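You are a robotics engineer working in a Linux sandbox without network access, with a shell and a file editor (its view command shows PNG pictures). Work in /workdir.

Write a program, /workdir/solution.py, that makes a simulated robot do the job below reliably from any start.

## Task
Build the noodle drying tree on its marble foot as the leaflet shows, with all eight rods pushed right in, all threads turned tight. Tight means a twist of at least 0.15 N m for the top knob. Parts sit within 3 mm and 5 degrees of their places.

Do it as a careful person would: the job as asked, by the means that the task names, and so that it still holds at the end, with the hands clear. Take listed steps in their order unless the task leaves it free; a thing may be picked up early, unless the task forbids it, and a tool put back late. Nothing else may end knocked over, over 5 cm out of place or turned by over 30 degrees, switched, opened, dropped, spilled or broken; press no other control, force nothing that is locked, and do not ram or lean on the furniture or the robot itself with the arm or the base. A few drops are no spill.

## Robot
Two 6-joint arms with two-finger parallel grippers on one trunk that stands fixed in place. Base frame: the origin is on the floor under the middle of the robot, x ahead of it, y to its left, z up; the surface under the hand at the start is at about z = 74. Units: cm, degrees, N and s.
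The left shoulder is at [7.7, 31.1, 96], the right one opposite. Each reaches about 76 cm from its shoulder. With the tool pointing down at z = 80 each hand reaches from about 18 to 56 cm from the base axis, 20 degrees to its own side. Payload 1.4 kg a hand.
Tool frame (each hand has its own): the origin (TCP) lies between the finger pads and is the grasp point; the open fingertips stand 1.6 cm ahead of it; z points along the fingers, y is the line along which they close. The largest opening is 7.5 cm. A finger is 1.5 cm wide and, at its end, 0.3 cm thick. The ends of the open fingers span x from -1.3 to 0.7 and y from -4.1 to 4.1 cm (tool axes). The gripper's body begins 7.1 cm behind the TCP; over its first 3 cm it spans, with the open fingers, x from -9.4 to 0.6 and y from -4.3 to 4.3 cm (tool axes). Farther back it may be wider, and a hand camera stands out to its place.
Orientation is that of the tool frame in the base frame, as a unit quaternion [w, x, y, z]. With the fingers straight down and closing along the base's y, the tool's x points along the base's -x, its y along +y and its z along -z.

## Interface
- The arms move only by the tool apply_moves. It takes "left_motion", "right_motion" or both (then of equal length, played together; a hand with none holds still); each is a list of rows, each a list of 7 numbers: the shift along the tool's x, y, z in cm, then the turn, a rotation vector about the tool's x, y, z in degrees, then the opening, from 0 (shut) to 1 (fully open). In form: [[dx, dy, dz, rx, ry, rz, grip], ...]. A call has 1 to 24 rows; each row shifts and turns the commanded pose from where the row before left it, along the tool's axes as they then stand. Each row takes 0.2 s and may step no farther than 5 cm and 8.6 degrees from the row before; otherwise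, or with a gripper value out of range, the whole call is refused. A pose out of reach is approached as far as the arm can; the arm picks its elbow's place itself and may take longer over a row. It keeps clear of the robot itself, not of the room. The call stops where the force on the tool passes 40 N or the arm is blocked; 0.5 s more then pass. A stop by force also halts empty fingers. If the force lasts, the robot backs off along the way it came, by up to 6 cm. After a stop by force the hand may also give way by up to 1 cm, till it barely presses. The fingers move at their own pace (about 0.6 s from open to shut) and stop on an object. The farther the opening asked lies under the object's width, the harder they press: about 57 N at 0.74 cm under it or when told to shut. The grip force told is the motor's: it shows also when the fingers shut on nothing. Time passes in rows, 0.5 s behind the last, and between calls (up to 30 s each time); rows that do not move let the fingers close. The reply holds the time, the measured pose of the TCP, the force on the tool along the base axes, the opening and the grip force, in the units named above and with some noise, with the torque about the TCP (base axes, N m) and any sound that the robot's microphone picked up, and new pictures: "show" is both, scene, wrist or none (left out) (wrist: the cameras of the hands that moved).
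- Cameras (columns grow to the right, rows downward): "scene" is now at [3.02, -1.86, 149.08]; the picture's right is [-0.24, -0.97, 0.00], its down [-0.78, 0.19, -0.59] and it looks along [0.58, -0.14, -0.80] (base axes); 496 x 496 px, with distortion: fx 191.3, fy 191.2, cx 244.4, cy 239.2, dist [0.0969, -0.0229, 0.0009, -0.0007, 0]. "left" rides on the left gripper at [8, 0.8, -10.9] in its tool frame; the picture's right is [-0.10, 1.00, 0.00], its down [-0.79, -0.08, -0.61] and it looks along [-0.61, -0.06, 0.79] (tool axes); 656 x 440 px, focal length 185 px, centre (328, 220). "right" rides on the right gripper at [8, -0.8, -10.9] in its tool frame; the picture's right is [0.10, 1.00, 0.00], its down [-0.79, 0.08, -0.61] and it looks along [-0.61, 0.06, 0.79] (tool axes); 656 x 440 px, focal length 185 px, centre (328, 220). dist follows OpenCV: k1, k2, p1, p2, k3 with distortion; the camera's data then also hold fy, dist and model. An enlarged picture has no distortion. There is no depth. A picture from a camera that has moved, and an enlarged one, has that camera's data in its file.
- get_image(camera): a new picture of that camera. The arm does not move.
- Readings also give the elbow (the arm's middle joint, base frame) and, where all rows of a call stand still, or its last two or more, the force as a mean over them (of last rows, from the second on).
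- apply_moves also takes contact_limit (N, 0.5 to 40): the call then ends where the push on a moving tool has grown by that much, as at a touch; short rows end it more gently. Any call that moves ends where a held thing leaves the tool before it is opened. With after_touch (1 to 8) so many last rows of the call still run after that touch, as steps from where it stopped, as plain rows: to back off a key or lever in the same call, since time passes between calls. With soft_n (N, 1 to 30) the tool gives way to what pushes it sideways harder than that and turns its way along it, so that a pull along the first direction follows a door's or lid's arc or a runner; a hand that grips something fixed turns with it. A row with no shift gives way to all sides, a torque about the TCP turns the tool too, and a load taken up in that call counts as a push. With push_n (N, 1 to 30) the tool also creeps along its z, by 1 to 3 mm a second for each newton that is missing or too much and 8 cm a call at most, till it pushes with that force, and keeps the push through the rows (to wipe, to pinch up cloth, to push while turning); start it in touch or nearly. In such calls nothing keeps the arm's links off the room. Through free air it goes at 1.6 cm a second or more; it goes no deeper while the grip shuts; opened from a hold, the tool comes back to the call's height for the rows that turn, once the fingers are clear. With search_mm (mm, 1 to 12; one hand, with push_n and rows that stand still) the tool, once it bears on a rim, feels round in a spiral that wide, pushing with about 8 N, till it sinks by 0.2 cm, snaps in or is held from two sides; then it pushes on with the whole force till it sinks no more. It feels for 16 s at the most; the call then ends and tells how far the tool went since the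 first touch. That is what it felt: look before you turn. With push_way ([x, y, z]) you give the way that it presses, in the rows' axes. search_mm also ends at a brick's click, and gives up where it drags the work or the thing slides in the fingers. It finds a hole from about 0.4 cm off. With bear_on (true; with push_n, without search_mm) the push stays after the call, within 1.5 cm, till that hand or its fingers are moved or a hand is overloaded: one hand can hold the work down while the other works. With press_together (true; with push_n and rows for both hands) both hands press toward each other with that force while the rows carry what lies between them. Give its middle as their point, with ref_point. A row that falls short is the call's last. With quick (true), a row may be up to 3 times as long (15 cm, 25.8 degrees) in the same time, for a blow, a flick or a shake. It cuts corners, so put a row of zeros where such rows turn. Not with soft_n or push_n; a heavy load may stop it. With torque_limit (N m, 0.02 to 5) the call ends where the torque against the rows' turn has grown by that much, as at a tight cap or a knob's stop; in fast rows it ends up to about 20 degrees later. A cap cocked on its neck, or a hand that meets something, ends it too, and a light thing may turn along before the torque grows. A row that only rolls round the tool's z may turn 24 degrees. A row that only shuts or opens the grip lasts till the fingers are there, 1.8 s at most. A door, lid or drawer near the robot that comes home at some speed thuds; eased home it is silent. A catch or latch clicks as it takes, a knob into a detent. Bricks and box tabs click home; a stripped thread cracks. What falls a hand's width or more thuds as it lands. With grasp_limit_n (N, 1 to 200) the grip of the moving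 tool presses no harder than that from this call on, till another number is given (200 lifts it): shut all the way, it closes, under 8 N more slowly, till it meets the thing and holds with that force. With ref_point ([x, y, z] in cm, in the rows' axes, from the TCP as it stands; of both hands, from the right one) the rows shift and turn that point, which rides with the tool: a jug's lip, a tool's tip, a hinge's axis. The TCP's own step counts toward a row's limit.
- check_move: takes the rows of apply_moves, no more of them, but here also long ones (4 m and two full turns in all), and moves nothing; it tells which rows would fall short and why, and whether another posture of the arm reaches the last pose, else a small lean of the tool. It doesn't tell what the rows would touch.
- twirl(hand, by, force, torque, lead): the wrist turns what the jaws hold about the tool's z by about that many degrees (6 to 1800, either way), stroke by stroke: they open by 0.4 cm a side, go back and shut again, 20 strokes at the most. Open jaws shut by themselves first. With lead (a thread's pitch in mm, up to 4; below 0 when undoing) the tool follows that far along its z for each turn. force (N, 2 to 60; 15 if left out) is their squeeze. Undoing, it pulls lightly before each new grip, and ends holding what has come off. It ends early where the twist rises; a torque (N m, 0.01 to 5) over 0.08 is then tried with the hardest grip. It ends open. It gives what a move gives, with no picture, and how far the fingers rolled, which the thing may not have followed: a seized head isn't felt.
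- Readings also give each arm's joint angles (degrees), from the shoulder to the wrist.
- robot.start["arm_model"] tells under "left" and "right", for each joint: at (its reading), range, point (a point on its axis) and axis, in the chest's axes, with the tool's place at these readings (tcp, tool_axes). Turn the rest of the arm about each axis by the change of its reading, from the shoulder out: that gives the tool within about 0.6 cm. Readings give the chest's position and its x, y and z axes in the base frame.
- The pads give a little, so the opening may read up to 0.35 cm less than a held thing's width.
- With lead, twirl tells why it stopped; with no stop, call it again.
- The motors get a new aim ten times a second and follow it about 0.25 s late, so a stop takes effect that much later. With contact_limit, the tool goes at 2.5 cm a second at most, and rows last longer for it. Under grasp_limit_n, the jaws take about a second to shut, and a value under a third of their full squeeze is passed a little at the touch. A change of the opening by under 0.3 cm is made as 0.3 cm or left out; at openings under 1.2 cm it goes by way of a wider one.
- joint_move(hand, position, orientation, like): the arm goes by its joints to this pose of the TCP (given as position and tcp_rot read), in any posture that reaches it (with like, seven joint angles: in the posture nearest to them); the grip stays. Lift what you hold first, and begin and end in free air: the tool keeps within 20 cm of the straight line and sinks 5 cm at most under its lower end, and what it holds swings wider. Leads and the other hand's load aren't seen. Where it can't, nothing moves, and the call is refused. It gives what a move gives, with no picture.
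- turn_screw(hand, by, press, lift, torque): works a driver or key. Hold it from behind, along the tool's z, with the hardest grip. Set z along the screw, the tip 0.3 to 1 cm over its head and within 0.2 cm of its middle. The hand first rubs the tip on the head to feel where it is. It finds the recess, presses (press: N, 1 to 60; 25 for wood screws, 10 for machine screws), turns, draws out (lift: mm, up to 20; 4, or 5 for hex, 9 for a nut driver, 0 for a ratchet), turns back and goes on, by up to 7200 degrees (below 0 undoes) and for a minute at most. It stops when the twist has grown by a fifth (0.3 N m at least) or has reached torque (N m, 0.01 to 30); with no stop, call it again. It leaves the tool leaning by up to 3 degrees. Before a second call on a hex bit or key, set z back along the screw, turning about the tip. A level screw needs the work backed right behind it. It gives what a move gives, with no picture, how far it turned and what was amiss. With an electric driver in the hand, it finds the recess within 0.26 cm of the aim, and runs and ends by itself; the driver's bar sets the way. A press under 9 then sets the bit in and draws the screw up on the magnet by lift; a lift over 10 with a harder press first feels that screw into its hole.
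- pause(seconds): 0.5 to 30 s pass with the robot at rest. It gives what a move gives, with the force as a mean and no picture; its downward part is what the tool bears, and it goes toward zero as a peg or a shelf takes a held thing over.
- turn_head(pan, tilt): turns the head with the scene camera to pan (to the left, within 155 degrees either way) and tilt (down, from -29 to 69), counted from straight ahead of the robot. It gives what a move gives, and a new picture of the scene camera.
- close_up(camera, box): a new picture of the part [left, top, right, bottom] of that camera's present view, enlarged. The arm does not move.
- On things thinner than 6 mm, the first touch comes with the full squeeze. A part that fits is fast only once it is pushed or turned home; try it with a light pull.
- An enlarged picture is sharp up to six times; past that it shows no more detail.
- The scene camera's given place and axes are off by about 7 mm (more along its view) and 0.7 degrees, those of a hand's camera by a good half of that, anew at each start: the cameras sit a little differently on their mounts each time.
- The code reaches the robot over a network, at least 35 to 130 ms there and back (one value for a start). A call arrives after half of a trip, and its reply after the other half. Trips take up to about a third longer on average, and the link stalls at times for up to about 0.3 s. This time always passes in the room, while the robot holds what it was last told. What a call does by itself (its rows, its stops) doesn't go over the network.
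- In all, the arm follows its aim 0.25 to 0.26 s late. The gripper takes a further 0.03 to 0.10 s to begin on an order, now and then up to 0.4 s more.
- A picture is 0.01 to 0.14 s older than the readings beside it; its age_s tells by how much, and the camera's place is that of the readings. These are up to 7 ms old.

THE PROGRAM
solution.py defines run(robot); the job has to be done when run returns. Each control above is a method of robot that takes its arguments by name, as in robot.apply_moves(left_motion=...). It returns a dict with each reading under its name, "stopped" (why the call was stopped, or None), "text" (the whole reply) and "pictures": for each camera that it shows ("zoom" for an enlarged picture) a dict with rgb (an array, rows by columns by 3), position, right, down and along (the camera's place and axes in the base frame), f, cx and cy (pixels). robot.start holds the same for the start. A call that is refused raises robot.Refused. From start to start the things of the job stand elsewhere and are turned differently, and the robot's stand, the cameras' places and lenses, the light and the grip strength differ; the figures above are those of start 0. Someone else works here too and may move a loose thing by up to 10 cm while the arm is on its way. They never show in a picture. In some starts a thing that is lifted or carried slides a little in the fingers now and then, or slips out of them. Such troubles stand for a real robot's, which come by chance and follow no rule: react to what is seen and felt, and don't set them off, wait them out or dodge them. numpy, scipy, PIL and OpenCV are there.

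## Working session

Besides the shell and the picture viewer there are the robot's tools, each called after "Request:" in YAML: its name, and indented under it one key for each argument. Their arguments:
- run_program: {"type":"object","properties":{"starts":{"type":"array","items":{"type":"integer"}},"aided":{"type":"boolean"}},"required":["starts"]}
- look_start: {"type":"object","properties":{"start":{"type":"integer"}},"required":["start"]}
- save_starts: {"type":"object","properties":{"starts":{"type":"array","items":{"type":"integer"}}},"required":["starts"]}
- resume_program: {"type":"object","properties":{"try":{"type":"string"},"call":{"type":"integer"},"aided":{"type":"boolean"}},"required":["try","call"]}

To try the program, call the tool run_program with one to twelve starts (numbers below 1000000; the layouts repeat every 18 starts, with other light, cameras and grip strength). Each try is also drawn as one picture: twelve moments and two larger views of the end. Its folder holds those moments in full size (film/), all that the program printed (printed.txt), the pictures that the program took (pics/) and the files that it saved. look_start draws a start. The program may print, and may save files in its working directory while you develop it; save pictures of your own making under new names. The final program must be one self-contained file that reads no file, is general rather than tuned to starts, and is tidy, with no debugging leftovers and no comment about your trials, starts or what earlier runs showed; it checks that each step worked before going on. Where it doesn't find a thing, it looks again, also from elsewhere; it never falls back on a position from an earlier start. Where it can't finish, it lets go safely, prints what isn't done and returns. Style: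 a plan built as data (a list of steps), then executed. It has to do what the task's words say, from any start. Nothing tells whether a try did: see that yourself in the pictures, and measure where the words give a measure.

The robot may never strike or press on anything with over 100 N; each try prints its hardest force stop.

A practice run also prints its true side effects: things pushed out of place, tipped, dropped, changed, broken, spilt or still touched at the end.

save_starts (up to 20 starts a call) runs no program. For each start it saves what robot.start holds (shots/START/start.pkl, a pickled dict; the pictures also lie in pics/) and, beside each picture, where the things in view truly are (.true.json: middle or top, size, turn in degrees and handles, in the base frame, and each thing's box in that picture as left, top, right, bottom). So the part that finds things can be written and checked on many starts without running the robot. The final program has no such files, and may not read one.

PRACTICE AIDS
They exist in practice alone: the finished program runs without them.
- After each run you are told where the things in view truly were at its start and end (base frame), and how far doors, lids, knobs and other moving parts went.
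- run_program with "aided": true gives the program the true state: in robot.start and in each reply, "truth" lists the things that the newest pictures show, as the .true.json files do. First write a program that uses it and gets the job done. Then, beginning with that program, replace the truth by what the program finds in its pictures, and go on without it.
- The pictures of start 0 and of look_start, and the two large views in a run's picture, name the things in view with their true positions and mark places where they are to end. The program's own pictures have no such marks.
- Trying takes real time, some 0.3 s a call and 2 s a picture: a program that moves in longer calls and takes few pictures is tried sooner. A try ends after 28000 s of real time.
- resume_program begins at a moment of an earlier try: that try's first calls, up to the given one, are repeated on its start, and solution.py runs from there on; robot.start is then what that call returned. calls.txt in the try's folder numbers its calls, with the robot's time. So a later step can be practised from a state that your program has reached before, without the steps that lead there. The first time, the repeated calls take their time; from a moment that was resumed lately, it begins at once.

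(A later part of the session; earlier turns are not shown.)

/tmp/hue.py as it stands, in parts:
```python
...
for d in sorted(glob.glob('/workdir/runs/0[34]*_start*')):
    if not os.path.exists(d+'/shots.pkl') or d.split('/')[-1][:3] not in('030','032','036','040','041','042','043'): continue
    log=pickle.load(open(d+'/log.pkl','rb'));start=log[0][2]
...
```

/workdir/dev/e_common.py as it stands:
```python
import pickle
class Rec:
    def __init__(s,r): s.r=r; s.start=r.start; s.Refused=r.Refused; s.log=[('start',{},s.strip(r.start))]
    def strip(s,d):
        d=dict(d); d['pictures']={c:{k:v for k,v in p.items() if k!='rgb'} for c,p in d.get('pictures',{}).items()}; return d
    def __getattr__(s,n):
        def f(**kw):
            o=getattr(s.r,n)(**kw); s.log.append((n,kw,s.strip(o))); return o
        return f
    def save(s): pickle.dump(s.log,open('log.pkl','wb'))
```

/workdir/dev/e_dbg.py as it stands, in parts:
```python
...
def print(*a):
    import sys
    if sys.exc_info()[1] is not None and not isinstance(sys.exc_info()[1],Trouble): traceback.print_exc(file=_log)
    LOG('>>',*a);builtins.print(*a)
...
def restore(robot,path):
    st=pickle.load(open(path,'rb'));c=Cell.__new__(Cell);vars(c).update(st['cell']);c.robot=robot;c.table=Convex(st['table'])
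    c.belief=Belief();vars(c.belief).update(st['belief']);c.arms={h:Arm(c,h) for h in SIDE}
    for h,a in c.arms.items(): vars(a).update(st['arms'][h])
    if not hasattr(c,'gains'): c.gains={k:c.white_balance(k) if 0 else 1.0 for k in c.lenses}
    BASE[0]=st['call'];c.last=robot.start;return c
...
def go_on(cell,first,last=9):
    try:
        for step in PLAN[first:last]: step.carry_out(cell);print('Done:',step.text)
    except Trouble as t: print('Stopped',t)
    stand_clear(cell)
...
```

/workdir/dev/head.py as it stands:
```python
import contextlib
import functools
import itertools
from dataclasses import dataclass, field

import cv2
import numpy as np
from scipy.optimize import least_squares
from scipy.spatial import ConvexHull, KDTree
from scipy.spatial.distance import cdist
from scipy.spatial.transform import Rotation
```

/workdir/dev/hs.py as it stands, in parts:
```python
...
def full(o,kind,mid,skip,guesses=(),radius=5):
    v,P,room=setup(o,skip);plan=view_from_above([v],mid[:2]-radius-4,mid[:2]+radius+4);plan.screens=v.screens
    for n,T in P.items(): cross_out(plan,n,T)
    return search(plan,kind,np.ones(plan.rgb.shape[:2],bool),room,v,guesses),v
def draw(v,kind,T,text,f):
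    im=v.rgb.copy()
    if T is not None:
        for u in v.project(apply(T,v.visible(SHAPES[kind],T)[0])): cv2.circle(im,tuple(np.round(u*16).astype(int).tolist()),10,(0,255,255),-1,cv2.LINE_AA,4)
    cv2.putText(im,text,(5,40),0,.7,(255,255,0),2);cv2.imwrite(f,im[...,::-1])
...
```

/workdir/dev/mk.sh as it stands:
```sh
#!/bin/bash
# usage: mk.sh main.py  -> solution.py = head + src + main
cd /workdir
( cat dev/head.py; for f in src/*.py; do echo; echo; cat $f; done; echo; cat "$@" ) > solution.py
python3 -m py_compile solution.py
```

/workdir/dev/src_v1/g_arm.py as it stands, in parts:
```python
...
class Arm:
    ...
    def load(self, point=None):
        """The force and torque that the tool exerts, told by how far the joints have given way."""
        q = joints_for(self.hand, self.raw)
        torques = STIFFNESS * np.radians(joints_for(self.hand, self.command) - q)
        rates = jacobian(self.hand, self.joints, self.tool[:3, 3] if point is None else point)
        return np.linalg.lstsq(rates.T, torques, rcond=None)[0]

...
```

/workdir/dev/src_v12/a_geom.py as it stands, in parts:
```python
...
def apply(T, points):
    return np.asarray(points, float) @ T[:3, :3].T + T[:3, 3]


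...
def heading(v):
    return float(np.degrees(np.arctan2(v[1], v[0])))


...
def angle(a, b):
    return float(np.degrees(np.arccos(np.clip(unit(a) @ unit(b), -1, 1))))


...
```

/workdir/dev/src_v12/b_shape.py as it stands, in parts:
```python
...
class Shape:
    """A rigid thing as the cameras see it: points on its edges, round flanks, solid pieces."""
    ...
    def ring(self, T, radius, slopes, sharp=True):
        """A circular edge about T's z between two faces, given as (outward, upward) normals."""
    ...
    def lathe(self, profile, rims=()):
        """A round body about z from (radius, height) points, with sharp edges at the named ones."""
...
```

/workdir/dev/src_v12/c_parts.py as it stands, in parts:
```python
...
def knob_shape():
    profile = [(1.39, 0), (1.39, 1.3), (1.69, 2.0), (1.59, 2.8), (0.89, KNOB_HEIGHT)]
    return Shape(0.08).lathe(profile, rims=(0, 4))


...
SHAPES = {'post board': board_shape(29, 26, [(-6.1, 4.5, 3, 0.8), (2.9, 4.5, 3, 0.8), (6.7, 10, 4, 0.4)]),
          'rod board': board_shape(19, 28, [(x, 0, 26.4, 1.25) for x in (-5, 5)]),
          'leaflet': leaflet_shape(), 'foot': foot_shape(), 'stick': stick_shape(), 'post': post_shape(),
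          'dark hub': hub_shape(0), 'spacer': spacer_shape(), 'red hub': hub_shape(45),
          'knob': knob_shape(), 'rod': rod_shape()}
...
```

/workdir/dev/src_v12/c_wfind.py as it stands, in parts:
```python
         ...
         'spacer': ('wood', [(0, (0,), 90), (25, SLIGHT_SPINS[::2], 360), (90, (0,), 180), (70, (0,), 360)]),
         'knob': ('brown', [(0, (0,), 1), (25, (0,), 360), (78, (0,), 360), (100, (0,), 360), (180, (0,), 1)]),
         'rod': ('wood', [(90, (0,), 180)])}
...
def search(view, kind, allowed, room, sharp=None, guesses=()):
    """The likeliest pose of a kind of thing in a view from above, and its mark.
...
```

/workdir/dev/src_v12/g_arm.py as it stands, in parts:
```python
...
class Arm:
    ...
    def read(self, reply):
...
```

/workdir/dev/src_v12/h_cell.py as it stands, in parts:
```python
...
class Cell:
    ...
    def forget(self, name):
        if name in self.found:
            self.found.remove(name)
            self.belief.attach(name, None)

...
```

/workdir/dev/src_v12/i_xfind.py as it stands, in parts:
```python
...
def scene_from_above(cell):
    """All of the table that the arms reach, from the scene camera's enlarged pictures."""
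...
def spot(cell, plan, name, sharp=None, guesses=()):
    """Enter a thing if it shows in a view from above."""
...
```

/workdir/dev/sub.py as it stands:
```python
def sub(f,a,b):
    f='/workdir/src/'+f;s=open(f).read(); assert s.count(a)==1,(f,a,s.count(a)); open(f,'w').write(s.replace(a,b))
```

```bash
cd /workdir && cat src/l_fit.py src/n_steps.py
```

```text
# ---------------------------------------------------------------- fitting a held part

class Fitting:
    """The filling of one seat. Heights count back along the seat's z axis."""

    def __init__(self, cell, step, place):
        self.cell, self.belief, self.step, self.place = cell, cell.belief, step, place
        self.arm = self.name = None

    @property
    def helper(self):
        return self.cell.other(self.arm)

    @property
    def seat(self):
        return self.belief[self.step.base] @ self.place

    @property
    def tip(self):
        return self.arm.grip[:3, 3]

    def at(self, height, wiggle=np.eye(4)):
        return self.seat @ shift(z=height) @ wiggle @ inv(self.arm.grip)

    def height(self):
        return float((inv(self.seat) @ self.belief[self.name])[2, 3])

    def mouth(self, *heights):
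        return apply(self.seat, [(0, 0, self.step.stroke + height) for height in heights])

    def look(self, camera, close=False, least=0.4):
        """Look at the seat's mouth and the part, or only its tip; tell which of the two were there."""
        points = self.mouth(-0.7, 1.5)
        if not close:
            points = np.vstack([points, apply(self.belief[self.name], shape_of(self.name).corners())])
        names = self.step.base, self.name
        return set(self.cell.look(camera, *names, points=points, margin=self.step.margin, least=least))

    def allow_play(self):
        """The post has play in the foot, and so has what is on it."""
        if self.step.base != 'foot':
            self.belief.loosen('post', doubt(0.02, (0.25, 0.25, 0.7)))

    def allow_slide(self, cm, degrees):
        self.belief.loosen(self.name, doubt((cm, 0.01, cm), (0.1, degrees, 0.1), self.arm.tool))

    def choose_twin(self):
        return Reach(self.cell, self.arm, self.name).fitting(self.seat, self.step.stroke, inv(self.arm.grip))[1]

    def fetch(self):
        """Have the part in a hand, held so that it can go in."""
        cell, step = self.cell, self.step
        if not any(arm.held and kind_of(arm.held) == step.part for arm in cell.arms.values()):
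            take(cell, way_to_take(cell, step.part, lambda: self.seat, step.stroke))
        self.arm = next(arm for arm in cell.arms.values() if arm.held)
        self.name = self.arm.held
        rest(self.helper)
        twin = self.choose_twin()
        if twin is None:
            put_away(cell, self.arm)
            raise Trouble(f'the {self.name} was held so that it could not be fitted')
        self.place = self.place @ twin

    def bring_helper(self):
        axis, mouth = self.seat[:3, 2], self.mouth(0, 0.7, 1.4, 2.5)
        sight = np.cross(np.cross(axis, mouth[0] - self.belief[self.arm.camera][:3, 3]), axis)
        watch(self.cell, self.helper, mouth, across(axis, sight), skip=[self.name, self.step.base])

    def make_out(self, camera):
        """Look at the mouth and the part; where the part does not show, it may have slid in the fingers."""
        seen = self.look(camera, least=0.45)
        if self.name not in seen and self.cell.in_sight(camera, self.name):
            self.allow_slide(0.8, 9)
            seen |= self.look(camera, least=0.45)
        return seen

    def line_up(self):
        """Bring the part just before the mouth, seen from both hands; tell whether it shows there."""
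        arm, stroke = self.arm, self.step.stroke
        self.allow_play()
        self.allow_slide(0.25, 2.5)
        seen = self.make_out(arm.camera)
        if seen == {self.name, self.step.base}:
            arm.glide(self.at(stroke + 1.0))
        self.bring_helper()
        seen |= self.make_out(self.helper.camera)
        if self.step.base not in seen:
            raise Lost('foot', f'the {self.step.base} is not where it was')
        if self.name not in seen:
            put_away(self.cell, arm)
            raise Trouble(f'the {self.name} shifted in the fingers')
        arm.settle(self.at(stroke + 0.5), self.tip, within=0.15)
        return any([self.name in self.look(camera, close=True) for camera in (arm.camera, self.helper.camera)])

    def push(self, poses, force):
        self.arm.move(*poses, load=-force * self.seat[:3, 2], point=self.tip)

    def circle(self, height, radius, twist, turns=2):
        angles = np.arange(6 * turns + 1) * 60
        sizes = np.r_[np.linspace(0.6, 1, len(angles) - 1), 0]
        return [self.at(height, pose(level(a) * radius * s, rot(Z * twist * s * np.sin(np.radians(a / 2)))))
                for a, s in zip(angles, sizes)]

    def enter(self):
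        """Lead the part in by its chamfer; tell whether it went in."""
        stroke, goal = self.step.stroke, self.step.stroke - self.step.lead
        self.arm.settle(self.at(stroke + 0.3), self.tip, within=0.1)
        self.push([self.at(h) for h in np.arange(stroke, goal - 0.5, -0.2)], 0.5)
        for share, radius in ((0.3, 0.2), (0.6, 0.35)):
            if self.height() > goal:
                self.push(self.circle(self.height() - 0.4, radius, 2), share * self.step.force)
        return self.height() < goal

    def slide_home(self):
        """Push on, harder where it sticks, till the part stands under the full force."""
        force = 1.0
        for _ in range(30):
            before = self.height()
            stride = float(np.clip(before - 0.2, 0.4, 1.8))
            poses = [self.at(before - d) for d in np.linspace(0, stride, 5)[1:]]
            if force > 3 and before > 0.3:
                poses += self.circle(before - stride, 0.15, 1.5, turns=1)
            self.push(poses, force)
            if before - self.height() > 0.4 * stride + 0.1 and self.height() > -1:
                force = max(1.0, force - 2)
            elif force < self.step.force:
                force = min(self.step.force, force + 3)
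            else:
                break
        deepest = self.height()
        self.arm.move(self.at(max(deepest, -self.step.give)))
        return deepest < min(0.45, self.step.stroke - self.step.lead)

    def back_out(self):
        self.arm.glide(self.at(self.step.stroke + 2.0), step=0.8)

    def withdraw(self):
        self.arm.set_gap(gap_for(self.name))
        self.arm.glide(drawn_back(self.arm.tool, self.seat))

    def let_go(self):
        self.arm.release(self.step.base)
        self.withdraw()

    def insert(self):
        """Bring the part to its seat and into it."""
        self.arm.travel(self.at(self.step.stroke + 2.5))
        for _ in range(4):
            if self.line_up() and self.enter() and self.slide_home():
                return self.let_go()
            self.back_out()
        put_away(self.cell, self.arm)
        raise Trouble(f'the {self.name} would not go in')

    def suppose(self, height):
        """Take the part to be in its seat, at about this height."""
        cov = doubt((0.06, 0.06, 0.35), (1, 1, 1.5), self.place)
        self.belief.put(self.name, self.place @ shift(z=height), cov, self.step.base)

    def check(self, *expected):
        """Look for the part where it was let go, at one height after another; gives its height over the seat."""
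        belief, cameras = self.belief, (self.arm.camera, self.helper.camera)
        self.allow_play()
        for second_view, height in itertools.product((False, True), expected):
            self.suppose(height)
            if second_view:
                corners = apply(belief[self.name], shape_of(self.name).corners())
                watch(self.cell, self.helper, corners, along(corners[0] - arm_base(self.helper.hand)), [self.name])
            if any([self.name in self.look(camera, least=0.65) for camera in cameras]):
                return self.height()
        raise Lost(self.name, f'the {self.name} did not stay in its place')

    def way_to_push(self):
        """The arm, grasp and twin with which the part is best taken hold of where it sits; or None."""
        stroke = self.height() - 2.5
        errand = Errand(self.cell, self.name, self.seat, stroke)
        ways = [(*grasps[0], arm) for arm, grasps in errand.grasps.items() if grasps]
        if not ways:
            return None
        _, grasp, arm = min(ways, key=lambda way: way[0])
        return arm, grasp, Reach(self.cell, arm, self.name).fitting(self.seat, stroke, grasp)[1]

    def push_again(self):
        name, way = self.name, self.way_to_push()
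        if way is None:
            raise Missing(f'the {name} is not right home, and cannot be reached')
        arm, grasp, twin = way
        rename_axes(self.belief, name, self.belief[name] @ twin)
        self.arm, self.place, arm.opening = arm, self.place @ twin, gap_for(name) / OPEN
        rest(self.helper)
        arm.travel(drawn_back(self.belief[name] @ grasp, self.seat))
        self.look(arm.camera)
        arm.settle(drawn_back(self.belief[name] @ grasp, self.seat), within=0.15)
        arm.glide(self.belief[name] @ grasp)
        grip_part(arm, name)
        self.slide_home()
        self.let_go()
        self.view_with(self.helper)

    def view_with(self, arm):
        """Bring a free hand to where it sees the fitted part square from the side."""
        axis, length = self.seat[:3, 2], shape_of(self.name).corners()[:, 2].max()
        points = np.vstack([self.mouth(0), apply(self.seat, np.outer((0.5, 1, 1), length * Z))])
        watch(self.cell, arm, points, lambda sight: 3 * (sight @ axis) ** 2, [self.name, self.step.base], stay=0.6)

    def leeway(self, pushes):
        """The more pushes a part has stood, the more of a gap is put down to the cameras."""
        return self.step.leeway + 0.06 * pushes

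    def finish(self):
        """Make sure that the part is right home."""
        pushes = 0
        while self.check(0, self.height()) > self.leeway(pushes):
            if pushes == 3:
                raise Missing(f'the {self.name} does not go right home')
            self.push_again()
            pushes += 1

    def run(self):
        """Go on from wherever the last attempt got to."""
        find(self.cell, 'foot')
        if self.belief.parents.get(self.name) != self.step.base:
            self.fetch()
            try:
                self.insert()
            except Slipped:
                if norm((inv(self.seat) @ self.belief[self.name])[:2, 3]) > 0.6 or self.height() > self.step.stroke + 1:
                    raise
                print(f'The {self.name} slipped at the mouth of its seat.')
                self.belief.attach(self.name, self.step.base)
                self.withdraw()
        self.finish()


class Rechecking(Fitting):
    """A second look at a seat that has been filled."""

    def __init__(self, cell, step, place):
        super().__init__(cell, step, place)
        fitted = [name for name in cell.things if kind_of(name) == step.part and cell.belief.parents[name] == step.base]
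        self.name = min(fitted, key=lambda name: norm(cell.belief[name][:3, 3] - self.seat[:3, 3]))
        self.arm, self.seen = cell.arms['left'], False
        self.suppose(0)

    def measure_with(self, arm):
        self.view_with(arm)
        self.cell.look(arm.camera, 'foot', 'post')
        self.seen |= self.name in self.look(arm.camera, least=0.55)

    def amiss(self, pushes):
        return not self.seen or self.height() > self.leeway(pushes)

    def run(self):
        if self.seen and self.belief.parents[self.name] == self.step.base:
            self.push_again()
        super().run()
# ---------------------------------------------------------------- the plan

@dataclass
class Step:
    """One picture of the leaflet. Lengths are in cm, along the way on which the part goes in."""
    text: str
    part: str
    base: str
    seats: list            # the part's poses in the base's frame
    stroke: float          # from the mouth to the seat
    lead: float            # once the hand has gone on this far, the part has found its way
    margin: float          # what to take into a picture around the mouth
    force: float = 7.0     # N, the firmest push
    give: float = 0.1      # how far the seat gives way to a push
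    leeway: float = 0.3    # how far the part may seem to be short of its seat
    skill: type = Fitting

    def carry_out(self, cell):
        """Fill the seats, those first that are farthest from the left arm."""
        def distance(seat):
            return norm(apply(cell.belief[self.base] @ seat, 10 * Z) - arm_base('left'))

        for seat in sorted(self.seats, key=distance, reverse=True):
            persist(cell, self.skill(cell, self, seat).run)


@dataclass
class Review:
    """A last look at the seats of some steps, whose parts may have been nudged since."""
    text: str
    steps: list

    def measure(self, cell):
        checks = [Rechecking(cell, step, seat) for step in self.steps for seat in step.seats]
        checks[0].allow_play()
        for arm in cell.arms.values():
            rest(cell.other(arm))
            for check in sorted(checks, key=lambda check: heading(check.seat[:3, 2]) % 180):
                check.measure_with(arm)
        return checks

    def carry_out(self, cell):
        for pushes in range(3):
            amiss = [check for check in persist(cell, lambda: self.measure(cell)) if check.amiss(pushes)]
            beyond_reach = [check for check in amiss if check.seen and check.way_to_push() is None]
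            for check in amiss:
                if check not in beyond_reach:
                    persist(cell, check.run)
            if amiss == beyond_reach:
                break
        if beyond_reach:
            raise Missing(f'the {beyond_reach[0].name} is not right home, and cannot be reached')


def onto_post(text, part, height, degrees=0, **more):
    seat = shift(z=SHOULDER + height) @ turn(Z, degrees)
    return Step(text, part, 'post', [seat], POST_LENGTH - SHOULDER - height, **more)


def rods_into(hub, floor, lead):
    seats = [frame(level(90 * k) * floor + Z * HUB_HEIGHT / 2, level(90 * k), Z) for k in range(4)]
    return Step(f'push four rods into the {hub}', 'rod', hub, seats, HUB_RADIUS - floor, lead, 3.0,
                force=2.5, give=0.3, leeway=0.2)


TRUNK_STEPS = [
    Step('stand the lifting stick in the foot', 'stick', 'foot', [shift(*STICK_HOLE, -STICK_HOLE_DEPTH)],
         STICK_HOLE_DEPTH, 0.8, 2.0),
    Step('stand the post in the foot', 'post', 'foot', [shift(z=-POST_HOLE_DEPTH)], POST_HOLE_DEPTH, 0.8, 2.6),
    onto_post('slide the dark hub onto the post', 'dark hub', 0, lead=2.0, margin=3.8),
    onto_post('slide the spacer onto the post', 'spacer', HUB_HEIGHT, lead=2.0, margin=2.4),
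    onto_post('slide the red hub onto the post', 'red hub', HUB_HEIGHT + SPACER_HEIGHT, 45, lead=2.0, margin=3.8),
    onto_post('screw the knob on tight', 'knob', 2 * HUB_HEIGHT + SPACER_HEIGHT, lead=0.2, margin=2.4,
              force=4.0, leeway=0.2, skill=Screwing),
]
ROD_STEPS = [rods_into('dark hub', 0.8, lead=1.3), rods_into('red hub', 1.13, lead=1.9)]
PLAN = [*TRUNK_STEPS, *ROD_STEPS, Review('make sure that all eight rods are right in', ROD_STEPS)]


def persist(cell, action, tries=6):
    """Carry an action out; after a trouble, take stock and try again."""
    for left in reversed(range(tries)):
        try:
            return action()
        except Missing:
            raise
        except Trouble as trouble:
            print(f'Trouble: {trouble}.')
            if not left:
                raise
            if isinstance(trouble, Lost):
                cell.forget(trouble.name)
                spot(cell, scene_from_above(cell), trouble.name)


def get_ready(cell):
    for arm in cell.arms.values():
        arm.glide(shift(z=max(0, 96 - arm.tool[2, 3])) @ arm.tool)
    survey(cell)
    for arm in cell.arms.values():
        persist(cell, lambda: (cell.knows('foot') or find(cell, 'foot'), calibrate(cell, arm)))
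    for name in BOARDS + PARTS:
        if not cell.knows(name):
            persist(cell, lambda: find(cell, name))


def lay_out(cell, steps):
    """While nothing stands in the way yet, move the parts that could not be taken in their turn."""
    built = {}
    for step in steps:
        seat = built.get(step.base, cell.belief[step.base]) @ step.seats[0]
        with contextlib.suppress(Missing):    # it may yet come free when the parts before it are gone
            persist(cell, lambda: way_to_take(cell, step.part, lambda: seat, step.stroke, built))
        built[step.part] = seat


def stand_clear(cell):
    """Set down whatever is held, and take the hands away."""
    for arm in cell.arms.values():
        try:
            if arm.held:
                put_away(cell, arm)
            rest(arm)
        except Exception as trouble:
            print(f'The {arm.hand} hand is not clear: {trouble}.')


def run(robot):
    cell, to_do = Cell(robot), list(PLAN)
    try:
        get_ready(cell)
        lay_out(cell, TRUNK_STEPS)
        while to_do:
            to_do[0].carry_out(cell)
            print(f'Done: {to_do.pop(0).text}.')
    except Exception as trouble:    # whatever it is, the hands are still taken away
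        print(f'Stopped: {trouble}.')
    stand_clear(cell)
    for step in to_do:
        print(f'Not done: {step.text}.')
```

```bash
cd /workdir && python3 - <<'E'
exec(open('/workdir/dev/sub.py').read())
sub('c_parts.py',"    return Shape(0.08).lathe(profile, rims=(0, 4))","    return Shape(0.08).lathe(profile, rims=(0, 4)).ring(np.eye(4), 0.44, [(0, -1), (0, 1)])")
sub('c_wfind.py',"""'knob': ('brown', [(0, (0,), 1), (25, (0,), 360), (78, (0,), 360), (100, (0,), 360), (180, (0,), 1)]),""",
"""'knob': ('brown', [(0, (0,), 1), *((tilt, (0,), 360) for tilt in (25, 55, 78, 100, 120, 140, 160)),
                            (180, (0,), 1)]),""")
E
sed -i "s/'042','043')/'042','043','044')/" /tmp/hue.py; cp /tmp/hue.py dev/hue.py; export OMP_NUM_THREADS=1; python3 /tmp/hue.py && python3 dev/cases.py && cat > /tmp/k88.py <<'E'
exec(open('/workdir/dev/hs.py').read().split("if __name__=='__main__':\n    mode")[0])
import time
for i,o in enumerate(C):
    if o['run'].endswith('044_start88') and o['call']>240:
        t=time.time();(m,T),v=full(o,'knob',np.array([37.6,-38.4,76.7]),['knob'])
        print(i,o['line'],'->',round(m,2),apply(T,SHAPES['knob'].middle),angle(T[:3,2],Z),heading(T[:3,2]),time.time()-t);draw(v,'knob',T,f'{m:.2f}',f'/tmp/hs/k_{i}.jpg')
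E
mkdir -p /tmp/hs; python3 /tmp/k88.py
```

```text
stick 75 [0.69 0.74 0.75 0.77 0.77 0.77 0.78 0.78 0.78 0.78 0.78 0.79 0.79 0.79 0.79 0.79]
post 74 [0.58 0.65 0.78 0.78 0.78 0.79 0.79 0.79 0.79 0.79 0.79 0.8  0.81 0.81 0.81 0.82]
dark hub 89 [0.77 0.81 0.81 0.81 0.82 0.82 0.83 0.83 0.84 0.85 0.86 0.86 0.86 0.86 0.86 0.86]
spacer 96 [0.64 0.65 0.67 0.68 0.69 0.71 0.72 0.72 0.75 0.76 0.77 0.77 0.77 0.78 0.8  0.8 ]
red hub 101 [0.73 0.81 0.83 0.86 0.88 0.89 0.89 0.89 0.9  0.9  0.9  0.9  0.9  0.91 0.91 0.91]
knob 88 [0.48 0.49 0.54 0.54 0.58 0.62 0.62 0.62 0.64 0.65 0.65 0.67 0.67 0.67 0.68 0.68]
rod 30 [0.14 0.25 0.5  0.52 0.53 0.54 0.55 0.69 0.72 0.73 0.75 0.75 0.75 0.76 0.78 0.78]
foot 16 [0.   0.   0.   0.   0.   0.   0.   0.   0.   0.17 0.18 0.28 0.83 0.86 0.87 0.87]
Counter({('spacer', True): 110, ('red hub', True): 106, ('dark hub', True): 93, ('knob', True): 87, ('stick', True): 78, ('post', True): 77, ('spacer', False): 66, ('rod', True): 22, ('rod', False): 9, ('foot', False): 7, ('foot', True): 4, ('knob', False): 4})
627 search153 c249 right knob mark 0.62 [ 37.63 -39.66  76.39] tilt 93 -> 0.94 [ 37.51 -38.42  76.91] 140.1308017152514 73.75203544041534 4.35890007019043
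628 search160 c269 right knob mark 0.49 [ 37.63 -39.71  76.76] tilt 93 -> 0.94 [ 37.58 -38.39  76.87] 140.03127089691105 73.50567161934987 4.834341049194336
629 search162 c271 right knob mark 0.69 [ 37.6  -38.38  76.69] tilt 104 -> 0.88 [ 37.48 -38.44  76.8 ] 139.35116244821987 73.59171005714053 3.6925106048583984
630 search169 c291 right knob mark 0.54 [ 37.63 -38.71  75.01] tilt 0 -> 0.94 [ 37.55 -38.46  76.9 ] 140.01619577247448 73.59695919171202 4.855730295181274
631 search176 c311 right knob mark 0.54 [ 37.68 -39.6   76.47] tilt 81 -> 0.94 [ 37.57 -38.4   76.87] 139.92590244131068 73.53993705721763 4.857539892196655
632 search183 c331 right knob mark 0.48 [ 37.64 -39.67  76.34] tilt 94 -> 0.94 [ 37.59 -38.39  76.88] 139.9944113762326 73.50587451548482 4.879274845123291
633 search185 c333 right knob mark 0.69 [ 37.61 -38.33  76.72] tilt 103 -> 0.88 [ 37.51 -38.48  76.85] 139.4420313251628 73.59738801025493 3.698744535446167
```

```bash
cd /workdir && export OMP_NUM_THREADS=1; cat dev/e_x.py; (timeout 560 python3 dev/hs.py full knob > /tmp/o1.txt 2>&1 &  timeout 560 python3 dev/hs.py rival spacer knob > /tmp/o2.txt 2>&1; wait); cat /tmp/o1.txt /tmp/o2.txt
```

```text
def main(robot):
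    d=open('/workdir/dev/which.txt').read().split()
    cell=restore(robot,f'/workdir/runs/{d[0]}/ck_{d[1]}.pkl');step=PLAN[7]
    if len(d)==2:
        used=[cell.belief[n][:3,3] for n in RODS if cell.belief.parents[n]=='red hub']
        for seat in sorted(step.seats,key=lambda s:-norm(apply(cell.belief['red hub']@s,10*Z)-arm_base('left'))):
            if min((norm((cell.belief['red hub']@seat)[:3,3]-u) for u in used),default=9)>.8: persist(cell,Fitting(cell,step,seat).run)
    go_on(cell,8)
full knob 87 median 0.81 0.58#417(0.1,0) 0.61#49(0.1,0) 0.62#266(0.1,0) 0.64#235(0.1,0) 0.65#19(0.1,0) 0.65#166(0.1,0) 0.67#424(0.2,0) 0.67#574(0.2,0) 0.68#410(0.5,0) 0.68#594(0.1,0) | off: 0.80#606(0.7,1) 0.88#629(0.1,33) 0.88#633(0.2,34) 0.94#627(1.4,49)
rival spacer 110 median 0.505 0.75#521(0.7,3) 0.74#326(1.2,92) 0.72#460(0.3,168) 0.68#112(0.6,1) 0.67#30(0.5,109) 0.67#316(0.1,123) 0.66#308(0.2,171) 0.66#398(0.1,66) 0.66#572(0.2,175) 0.65#418(0.2,12) | off:
```

```bash
cd /workdir && cat src/m_screw.py src/g_arm.py
```

```text
# ---------------------------------------------------------------- screwing the knob on

PITCH, THREAD = 0.12, 0.7    # in cm: a turn, and all of the thread
SNUG, TIGHT = 0.07, 0.25     # N m beyond what the motors tell while the knob runs free
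SQUEEZE, MOST_SQUEEZE = 19, 36


@dataclass
class Swing:
    """A stroke of an arm about an upright axis: its clockwise degrees, where it starts, the grasp."""
    span: int
    start: int
    arm: Arm
    grasp: np.ndarray


def longest_swing(cell, arm, axis, grasp, heights):
    """The longest stroke that an arm can make with a grasp, at each of these heights."""
    reach, free = Reach(cell, arm, 'knob'), np.ones(72, bool)
    for height in heights:
        poses = [axis @ shift(z=height) @ turn(Z, 5 * k) @ grasp for k in range(72)]
        free &= np.array([arm.spare(T) > 6 for T in poses])
        free &= reach.body.clearances([joints_for(arm.hand, T) for T in poses], reach.room) > 1.0
    best, count = (0, 0), 0
    for k, flag in enumerate(np.r_[free, free]):
        count = count + 1 if flag else 0
        best = max(best, (count, k))
    return Swing(5 * (best[0] - 1), 5 * best[1], arm, grasp)


class Screwing(Fitting):
    """The knob is set on the stud and turned, stroke by stroke, with the hand swinging round it.

    The squeeze is kept so low that the fingers would slip before the twist could harm the thread.
    """

    def __init__(self, *arguments):
        super().__init__(*arguments)
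        self.swing, self.twists = None, [0.0]

    def choose_twin(self):
        swing = longest_swing(self.cell, self.arm, self.seat, inv(self.arm.grip), (THREAD, self.step.stroke + 2.5))
        self.swing = Swing(max(swing.span, 0), 0, self.arm, swing.grasp)
        return turn(Z, swing.start) if self.swing.span else super().choose_twin()

    def slide_home(self):
        """Start the thread under a light push."""
        rest(self.helper)
        close_on(self.arm, self.name, SQUEEZE)
        span = self.swing.span
        self.push([self.at(THREAD, turn(Z, -a)) for a in np.linspace(0, span, 2 + span // 7)], 2)
        return self.height() < THREAD + 0.2

    def hand_at(self, height, degrees):
        return self.seat @ shift(z=max(height, 0)) @ turn(Z, self.swing.start - degrees) @ self.swing.grasp

    def stroke_angle(self):
        """How far into its stroke the hand is."""
        middle = self.swing.span / 2
        return middle - rotvec(self.arm.tool @ inv(self.hand_at(0, middle)))[2]

    def sweep(self, height, degrees):
        """Swing the hand round the stud to an angle of its stroke."""
        begin = self.stroke_angle()
        angles = np.linspace(begin, degrees, 2 + int(abs(degrees - begin) / 7.2))[1:]
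        self.arm.move(*(self.hand_at(height, a) for a in angles))

    def draw_back(self, height):
        self.arm.set_gap(gap_for(self.name))
        self.sweep(height, self.swing.span / 2)
        self.arm.glide(self.arm.tool @ shift(z=-RETREAT))

    def let_go(self):
        self.swing.grasp = inv(self.arm.grip)
        self.arm.move(self.arm.tool)
        self.arm.release(self.step.base)
        self.draw_back(THREAD)

    def twist(self):
        """The twist with which the knob holds against the hand, less what the joints' friction shows."""
        arm = self.arm
        self.twists.append((arm.torque + np.cross(arm.tool[:3, 3] - self.seat[:3, 3], arm.force) / 100)[2])
        return self.twists[-1] - np.clip(np.median(self.twists), 0, 0.1)

    def take_hold(self, height):
        """Bring the hand that can make the longest strokes round the knob."""
        grasps = [shift(z=2.1) @ aimed((0, 0, 0), 0, lean) @ shift(x=0.3) for lean in (50, 40, 60, 70)]
        swings = [longest_swing(self.cell, arm, self.seat, grasp, (0, THREAD))
                  for grasp in grasps for arm in (self.arm, self.helper)]
        self.swing = max(swings, key=lambda swing: swing.span + 15 * (swing.arm is self.arm))
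        self.arm = arm = self.swing.arm
        rest(self.helper)
        arm.opening = gap_for(self.name) / OPEN
        arm.travel(self.hand_at(height, self.swing.span / 2) @ shift(z=-RETREAT))
        self.look(arm.camera)
        arm.glide(self.hand_at(height, self.swing.span / 2))
        arm.bias = np.zeros(6)

    def stroke(self, height, angles, squeeze, enough):
        """Turn the knob from angle to angle till it holds with enough twist; gives the last twist."""
        self.sweep(height, angles[0])
        close_on(self.arm, self.name, squeeze)
        for degrees in angles[1:]:
            self.sweep(height, degrees)
            twist = self.twist() if self.arm.grips(self.name) else 2 * SNUG
            if twist > enough or not self.arm.grips(self.name):
                break
        self.arm.set_gap(gap_for(self.name) - 0.7)
        return twist

    def tighten(self, height):
        """Run the knob down in long strokes, and tighten it in short ones; tell whether it came tight."""
        self.take_hold(height)
        span, twist, squeeze, tight = self.swing.span, 0.0, SQUEEZE, False
        while not tight and squeeze < MOST_SQUEEZE:
            if twist > SNUG:
                squeeze += 3
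                twist = self.stroke(height, span / 2 + np.arange(-21, 22, 7), squeeze, TIGHT)
                tight = twist > TIGHT
            else:
                twist = self.stroke(height, np.linspace(0, span, 2 + span // 30), squeeze, SNUG)
                height -= PITCH * self.stroke_angle() / 360
                squeeze += 2 * (height < -0.2)
        self.draw_back(height)
        return tight

    def finish(self):
        height = self.check(THREAD, 0)
        for rounds in range(3):
            tight = self.tighten(min(height, THREAD))
            self.bring_helper()
            height = self.check(0, THREAD)
            if tight and height < self.leeway(rounds):
                return
        raise Missing('the knob did not come tight')
# ---------------------------------------------------------------- moving an arm

BASE_PLAY = 0.1
CATCH_UP = 1.0    # degrees by which a joint's error can change in the time of a row
STIFFNESS = np.array([80, 80, 80, 10, 10, 10.0])
FRICTION = np.array([0.07, 0.33, 0.14, 0.15, 0.17, 0.27])


class Trouble(Exception):
    """A step did not work out."""


class Missing(Trouble):
    """A thing is nowhere to be found, or cannot be reached."""


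class Lost(Trouble):
    """A part is not where it was believed to be."""

    def __init__(self, name, text):
        super().__init__(text)
        self.name = name


class Slipped(Lost):
    """A part has left the fingers."""


class Arm:
    """One arm, moved by true tool poses; it makes up for its joints' friction and give."""

    def __init__(self, cell, hand):
        self.cell, self.hand, self.belief = cell, hand, cell.belief
        self.camera = hand + ' camera'
        self.opening, self.play, self.held = 1.0, 0.0, None
        self.drift, self.bias = np.zeros(6), np.zeros(6)
        self.motors = self.command = None

    def read(self, reply):
        w, *xyz = reply[self.hand + '_tcp_rot']
        self.reading = pose(reply[self.hand + '_position'], Rotation.from_quat([*xyz, w]).as_matrix())
        self.gap = reply[self.hand + '_finger_gap']
        self.force, self.torque = (np.array(reply[self.hand + key]) for key in ('_wrist_force', '_ft_torque'))
        motors = joints_for(self.hand, self.reading)
        if self.command is None:
            self.command = self.reading
        else:
            self.play = float(np.clip(self.play - (motors - self.motors)[0], -BASE_PLAY, BASE_PLAY))
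        self.motors = motors
        self.belief.moved(self.hand, motors + np.eye(6)[0] * self.play)

    @property
    def tool(self):
        return self.belief[self.hand]

    @property
    def joints(self):
        return joints_for(self.hand, self.tool)

    @property
    def grip(self):
        """Where the held thing is in the tool frame."""
        return self.belief.values[self.held]

    def body(self):
        load = (kind_of(self.held), self.grip) if self.held else None
        return Body(self.hand, max(self.gap, self.opening * OPEN), load)

    def spare(self, T):
        """Degrees that the joints and their readings have to spare with the tool truly at T."""
        joints = joints_for(self.hand, T)
        if slack(joints) < 0:
            return slack(joints)
        motors = self.belief.rough_motors(self.hand, T, joints)
        return min(slack(joints), slack(motors), (2 * motors[2] - joints[2] - 22) / 2)

    def give(self, T, load, point):
        """How far the joints give way when the tool exerts a force and a torque at a point."""
        rates = jacobian(self.hand, joints_for(self.hand, T), apply(T, point))
        return np.degrees(rates.T @ np.r_[load, 0, 0, 0][:6] / STIFFNESS)

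    def commands(self, poses, load=(0, 0, 0), point=(0, 0, 0)):
        """The commands under which the tool goes through these poses while it exerts a load."""
        commands, belief, last = [], self.belief, self.belief.motors[self.hand]
        for T in poses:
            q = belief.motors_for(self.hand, T)
            self.drift = np.clip(self.drift + (q - last) / 0.12, -1, 1)
            lead = self.bias + (FRICTION + np.eye(6)[0] * BASE_PLAY) * self.drift + self.give(T, load, point)
            change = np.abs(belief.joint_errors(self.hand, q) - belief.joint_errors(self.hand, last)).max()
            commands.extend(links(self.hand, np.linspace(last, q, 2 + int(change / CATCH_UP))[1:] + lead)[-1])
            last = q
        return commands

    def rows(self, commands, step=3.5, degrees=8.0):
        """Rows that lead the command through these poses, on straight lines between them."""
        rows = []
        for goal in commands:
            d = offset(goal, self.command)
            count = int(max(norm(d[:3]) / step, norm(d[3:]) / degrees)) + 1
            for mark in [nudged(self.command, d * (k + 1) / count) for k in range(count)]:
                change = inv(self.command) @ mark
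                row = np.round([*change[:3, 3], *rotvec(change)], 2)    # as the robot rounds it
                self.command = self.command @ pose(row[:3], rot(row[3:]))
                rows.append([*map(float, row), self.opening])
        return rows

    def drive(self, commands, step=3.5, degrees=8.0, **options):
        """Send the command through some poses; tell whether it got to the last."""
        rows = self.rows(commands, step, degrees)
        for k in range(0, len(rows), 24):
            reply = self.cell.call('apply_moves', **{self.hand + '_motion': rows[k:k + 24]}, **options)
            if cut_short := bool(reply['stopped'] or 'out of reach' in reply['text']):
                self.stay(reply)
                break
        if self.held and not self.grips(self.held):
            name = self.release(None)
            raise Slipped(name, f'the {name} slipped out of the fingers')
        return not cut_short

    def stay(self, reply):
        """After a call that was cut short, make the pose that it ended at the commanded one."""
        self.command, self.bias = self.reading, np.zeros(6)
        position, orientation, like = (list(reply[self.hand + key]) for key in ('_position', '_tcp_rot', '_joint angles'))
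        with contextlib.suppress(self.cell.robot.Refused):
            self.cell.call('joint_move', hand=self.hand, position=position, orientation=orientation, like=like)

    def grips(self, name):
        return self.gap > HOLDING[kind_of(name)].width - 0.6

    def release(self, parent):
        """Note that the held part now goes with something else."""
        name, self.held = self.held, None
        self.belief.attach(name, parent)
        return name

    def move(self, *poses, load=(0, 0, 0), point=(0, 0, 0), **options):
        return self.drive(self.commands(poses, load, point), **options)

    def glide(self, T, step=1.5, **options):
        """Go to T on a straight line."""
        start, d = self.tool, offset(T, self.tool)
        count = int(max(norm(d[:3]) / step, norm(d[3:]) / 6)) + 1
        return self.move(*(nudged(start, d * (k + 1) / count) for k in range(count)), **options)

    def learn(self, T):
        """In free air, what a move to T fell short by is added to the next ones."""
        short = self.belief.motors_for(self.hand, T) - self.belief.motors[self.hand]
        self.bias = np.clip(self.bias + 0.4 * short, -2, 2)

    def settle(self, T, point=(0, 0, 0), within=0.1, tries=4):
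        """In free air, bring a point of the tool to where T puts it."""
        for _ in range(tries):
            d = offset(T @ pose(point), self.tool @ pose(point))
            if norm(d[:3]) < within and norm(d[3:]) < 0.4 + 3 * within:
                break
            self.glide(T)
            self.learn(T)

    def set_gap(self, gap, **options):
        self.opening = float(np.clip(gap / OPEN, 0, 1))
        return self.drive([self.command], **options)

    def way_to(self, T):
        """Tool poses on a way to T that keeps clear of everything known."""
        start, goal = self.joints, joints_for(self.hand, T)
        errors = np.array([start - self.motors, goal - self.belief.motors_for(self.hand, T)])
        way = route(self.body(), start, goal, self.cell.room(self), errors)
        if way is None:
            raise Trouble(f'no free way for the {self.hand} arm')
        poses = [self.tool]
        for a, b in zip(way, way[1:]):
            fine = [links(self.hand, q)[-1] for q in joint_steps(a, b, 1.0)]
            for this, following in zip(fine, fine[1:] + [None]):
                d = offset(following, poses[-1]) if following is not None else np.full(6, np.inf)
                if norm(d[:3]) > 3.3 or norm(d[3:]) > 7.5:
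                    poses.append(this)
        return poses[1:]

    def travel(self, T):
        for _ in range(3):
            self.move(*self.way_to(T), step=4.5, degrees=8.5)
            if norm(offset(T, self.tool)[:3]) < 2.5 and norm(offset(T, self.tool)[3:]) < 8:
                return self.learn(T)
        raise Trouble(f'the {self.hand} arm was held up')
```

```bash
cd /workdir && sed -n 228,236p runs/044_start88/calls.txt | cut -c1-150; cat > dev/e_y.py <<'E'
def main(robot):
    d=open('/workdir/dev/which.txt').read().split()
    cell=restore(robot,f'/workdir/runs/{d[0]}/ck_{d[1]}.pkl')
    for a in cell.arms.values():
        a.command=None;a.read(robot.start);a.bias=np.zeros(6)
    name=d[2].replace('_',' ')
    cell.forget(name);spot(cell,scene_from_above(cell),name)
    go_on(cell,int(d[3]),int(d[4]))
E
echo "044_start88 221 knob 5 6" > dev/which.txt; dev/mk.sh dev/e_common.py dev/e_dbg.py dev/e_y.py; cat dev/sur2.py; ls shots | head -100 | tr '\n' ' '
```

```text
228 404.7 s apply_moves
229 406.1 s apply_moves
230 407.5 s apply_moves
231 409.2 s apply_moves
232 410.0 s joint_move
233 412.6 s apply_moves
234 412.7 s close_up
235 412.7 s close_up
236 412.8 s close_up
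exec(open('/workdir/dev/sur.py').read().split("if __name__")[0])
TR={'foot':'marble foot','post board':'post board','rod board':'rod board','stick':'lifting stick','red hub':'red hub','dark hub':'dark hub','knob':'top knob','post':'noodle post','spacer':'hub spacer'}
_ls=load_survey
seed=int(sys.argv[1])
for d in sys.argv[2:]:
    rng=np.random.default_rng(seed*1000+int(d.split('start')[-1]))
    gain=np.exp(rng.normal(0,.045,3))*np.exp(rng.normal(0,.15)) if seed else np.ones(3)
    GAIN=gain;cell=None;import gc;gc.collect()
    marks={};Cell.note_search=lambda s,p,sh,n,m,T:marks.__setitem__(n,m)
    cell,truth=do_survey(d);bad=[]
    for n,t in TR.items():
        if t not in truth: 
            if not cell.knows(n): bad.append(n+'-?')
            continue
        if not cell.knows(n): bad.append(f'{n} missing {marks[n]:.2f}');continue
        e=norm(apply(cell.belief[n],shape_of(n).middle)[:2]-truth[t]['centre'][:2])
        if e>3: bad.append(f'{n} WRONG {marks[n]:.2f} {apply(cell.belief[n],shape_of(n).middle)[:2]}')
    near=cell.furniture[len(TRUNK):]
    print(d[5:],gain,cell.gains['scene camera'],'rods',sum(map(cell.knows,RODS)),'leaflet',cell.knows('leaflet') and cell.belief['leaflet'][:2,3].round(),'clutter minx',near[near[:,0].argmin(),:2].round() if len(near) else None,bad,'K %.2f S %.2f P %.2f'%(marks['knob'],marks['spacer'],marks['post']),flush=True)
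0 1 10 11 12 13 14 15 16 17 2 200 201 202 203 204 205 206 207 208 209 210 211 212 213 214 215 216 217 218 219 220 221 222 223 224 225 226 227 228 229 230 231 232 233 234 235 236 237 238 239 240 241 242 243 244 245 246 247 248 249 250 251 252 253 254 255 256 257 258 259 3 4 5 6 7 8 9 
```

Request:
resume_program:
  try: "044_start88"
  call: 232

```text
start 88: the program ran to its end; ended at 730 s after 195 calls; force stops 0; side effects: none; picture: runs/045_start88/film.png
truly, at the start (base frame, cm): marble foot middle [38.5, -8.1, 75.6], turned -73.0 degrees; noodle post middle [42.9, -37.6, 76.2], turned -96.0 degrees; dark hub middle [27.1, -29.7, 76.3], turned 4.0 degrees; hub spacer middle [17.9, -24.0, 75.3], turned -17.0 degrees; red hub middle [20.2, -37.9, 76.3], turned -18.0 degrees; drying rod middle [23.4, 19.9, 76.3], turned -1.0 degrees; drying rod middle [26.8, 19.8, 76.3], turned -1.0 degrees; drying rod middle [30.2, 19.8, 76.3], turned -1.0 degrees; drying rod middle [33.6, 19.7, 76.3], turned -1.0 degrees; drying rod middle [37.0, 19.6, 76.3], turned -1.0 degrees; drying rod middle [40.4, 19.6, 76.3], turned -1.0 degrees; drying rod middle [43.8, 19.5, 76.3], turned -1.0 degrees; drying rod middle [47.2, 19.5, 76.3], turned -1.0 degrees; lifting stick middle [37.5, -36.1, 76.3], turned -107.0 degrees; top knob middle [28.2, -38.0, 76.7], turned 146.0 degrees; rod board middle [35.3, 19.7, 75.1], turned -91.0 degrees
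truly, at the end (base frame, cm): marble foot middle [38.5, -8.1, 75.6], turned -73.0 degrees; noodle post middle [38.5, -8.1, 87.3], turned 16.0 degrees; dark hub middle [38.5, -8.1, 91.3], turned 15.0 degrees; hub spacer middle [38.5, -8.1, 94.3], turned 16.0 degrees; red hub middle [38.5, -8.1, 97.3], turned 151.0 degrees; drying rod middle [23.4, 19.9, 76.3], turned -1.0 degrees; drying rod middle [26.8, 19.8, 76.3], turned -1.0 degrees; drying rod middle [30.2, 19.8, 76.3], turned -1.0 degrees; drying rod middle [33.6, 19.7, 76.3], turned -1.0 degrees; drying rod middle [37.0, 19.6, 76.3], turned -1.0 degrees; drying rod middle [40.4, 19.6, 76.3], turned -1.0 degrees; drying rod middle [43.8, 19.5, 76.3], turned -1.0 degrees; drying rod middle [47.2, 19.5, 76.3], turned -1.0 degrees; lifting stick middle [35.1, -14.3, 82.0], turned 107.0 degrees; top knob middle [38.5, -8.1, 100.3], turned -41.0 degrees; post board middle [32.9, -37.2, 74.9], turned -94.0 degrees
Done: screw the knob on tight
```

```bash
cd /workdir && cat > /tmp/sl.py <<'E'
import glob,re,pickle,numpy as np
np.set_printoptions(precision=0,suppress=True)
for d in sorted(glob.glob('/workdir/runs/0[34]*_start*')):
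    if d.split('/')[-1][:3] not in('030','032','036','040','041','042','043','044'): continue
    try: L=open(d+'/dbg.txt').read().split('\n')
    except: continue
    log=None
    for i,l in enumerate(L):
        m=re.match(r'>> Trouble: the (.*) slipped',l)
        if m:
            log=log or pickle.load(open(d+'/log.pkl','rb'))
            tk=[x for x in L[:i] if ' taken ' in x or x.startswith('TAKE')][-1]
            st=[x for x in L[:i] if x.startswith('  ! c')][-1]
            c=int(re.search(r'c(\d+)',st)[1]);c0=int(re.search(r'c(\d+)',tk)[1]);hand='left' if 'left' in tk else 'right'
            nxt=[x for x in L[i:] if x.startswith(' search') and m[1] in x][:2]
            print(d[14:],m[1],'| calls after take',c-c0,'taken' if ' taken ' in tk else 'LIFT',re.search(r'row \d+',st) and re.search(r'row \d+',st)[0],'of',len(log[c][1].get(hand+'_motion',[])),np.array(log[c][2][hand+'_position']),'|',nxt and nxt[-1].split('mark')[1])
E
python3 /tmp/sl.py; cat dev/e_common.py
```

```text
030_start25 rod 7 | calls after take 1 taken row 4 of 20 [43. 11. 92.] |  0.79 [39.23 16.59 76.49] tilt 91
032_start27 rod 4 | calls after take 1 taken row 7 of 24 [43. 14. 86.] |  0.88 [38.53 17.91 75.93] tilt 91
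036_start41 rod 2 | calls after take 1 taken row 7 of 20 [29. 31. 99.] |  0.73 [27.09 34.31 76.37] tilt 90
040_start44 red hub | calls after take 1 taken row 7 of 21 [ 45. -34.  90.] |  0.92 [ 44.94 -27.16  76.39] tilt 0
040_start50 red hub | calls after take 9 LIFT row 4 of 4 [ 31. -24.  83.] |  0.94 [ 30.82 -24.02  76.2 ] tilt 15
041_start52 rod 1 | calls after take 2 taken row 4 of 6 [ 43. -26.  98.] |  0.97 [ 50.   -23.33  74.43] tilt 89
041_start57 rod 5 | calls after take 1 taken row 1 of 11 [37. 16. 82.] |  0.83 [35.82 14.8  76.26] tilt 90
041_start58 knob | calls after take 1 taken row 10 of 24 [ 50. -26.  89.] |  0.93 [ 40.35 -13.99  76.59] tilt 79
042_start56 rod 3 | calls after take 11 LIFT row 4 of 4 [40. 29. 82.] |  0.81 [40.51 29.1  76.27] tilt 90
042_start62 spacer | calls after take 1 taken row 10 of 18 [ 46. -16.  95.] |  0.95 [ 27.39 -16.14  75.73] tilt 91
042_start64 red hub | calls after take 1 taken row 4 of 18 [ 36. -31.  89.] |  0.92 [ 32.64 -35.6   76.35] tilt 0
042_start64 rod 7 | calls after take 9 LIFT row 4 of 4 [42. 19. 82.] |  0.79 [42.84 17.52 76.15] tilt 90
043_start69 rod 1 | calls after take 1 taken row 4 of 22 [49. 28. 92.] |  0.52 [ 16.08 -47.96  74.4 ] tilt 90
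043_start71 red hub | calls after take 1 taken row 9 of 21 [ 43. -25.  95.] |  0.96 [ 41.1  -28.07  76.38] tilt 0
043_start71 red hub | calls after take 7 LIFT row 4 of 4 [ 39. -30.  82.] |  0.96 [ 39.53 -29.32  76.37] tilt 0
043_start76 knob | calls after take 1 taken row 21 of 24 [ 50.  -9. 101.] |  0.95 [46.93 -5.15 75.48] tilt 78
043_start77 rod 7 | calls after take 2 taken None of 0 [ 36.  16. 114.] |  0.69 [32.72 18.97 73.93] tilt 90
044_start77 spacer | calls after take 1 taken row 17 of 17 [ 26. -24.  82.] |  0.94 [ 26.08 -23.4   76.85] tilt 1
044_start88 knob | calls after take 1 taken row 4 of 24 [ 32. -32.  85.] |  0.62 [ 37.63 -39.66  76.39] tilt 93
044_start90 dark hub | calls after take 1 taken row 4 of 16 [ 40. -21.  90.] |  0.90 [ 38.89 -25.96  76.35] tilt 0
044_start92 rod 3 | calls after take 1 taken row 6 of 24 [36. 28. 97.] |  0.75 [36.09 27.68 76.32] tilt 91
import pickle
class Rec:
    def __init__(s,r): s.r=r; s.start=r.start; s.Refused=r.Refused; s.log=[('start',{},s.strip(r.start))]
    def strip(s,d):
        d=dict(d); d['pictures']={c:{k:v for k,v in p.items() if k!='rgb'} for c,p in d.get('pictures',{}).items()}; return d
    def __getattr__(s,n):
        def f(**kw):
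            o=getattr(s.r,n)(**kw); s.log.append((n,kw,s.strip(o))); return o
        return f
    def save(s): pickle.dump(s.log,open('log.pkl','wb'))
```

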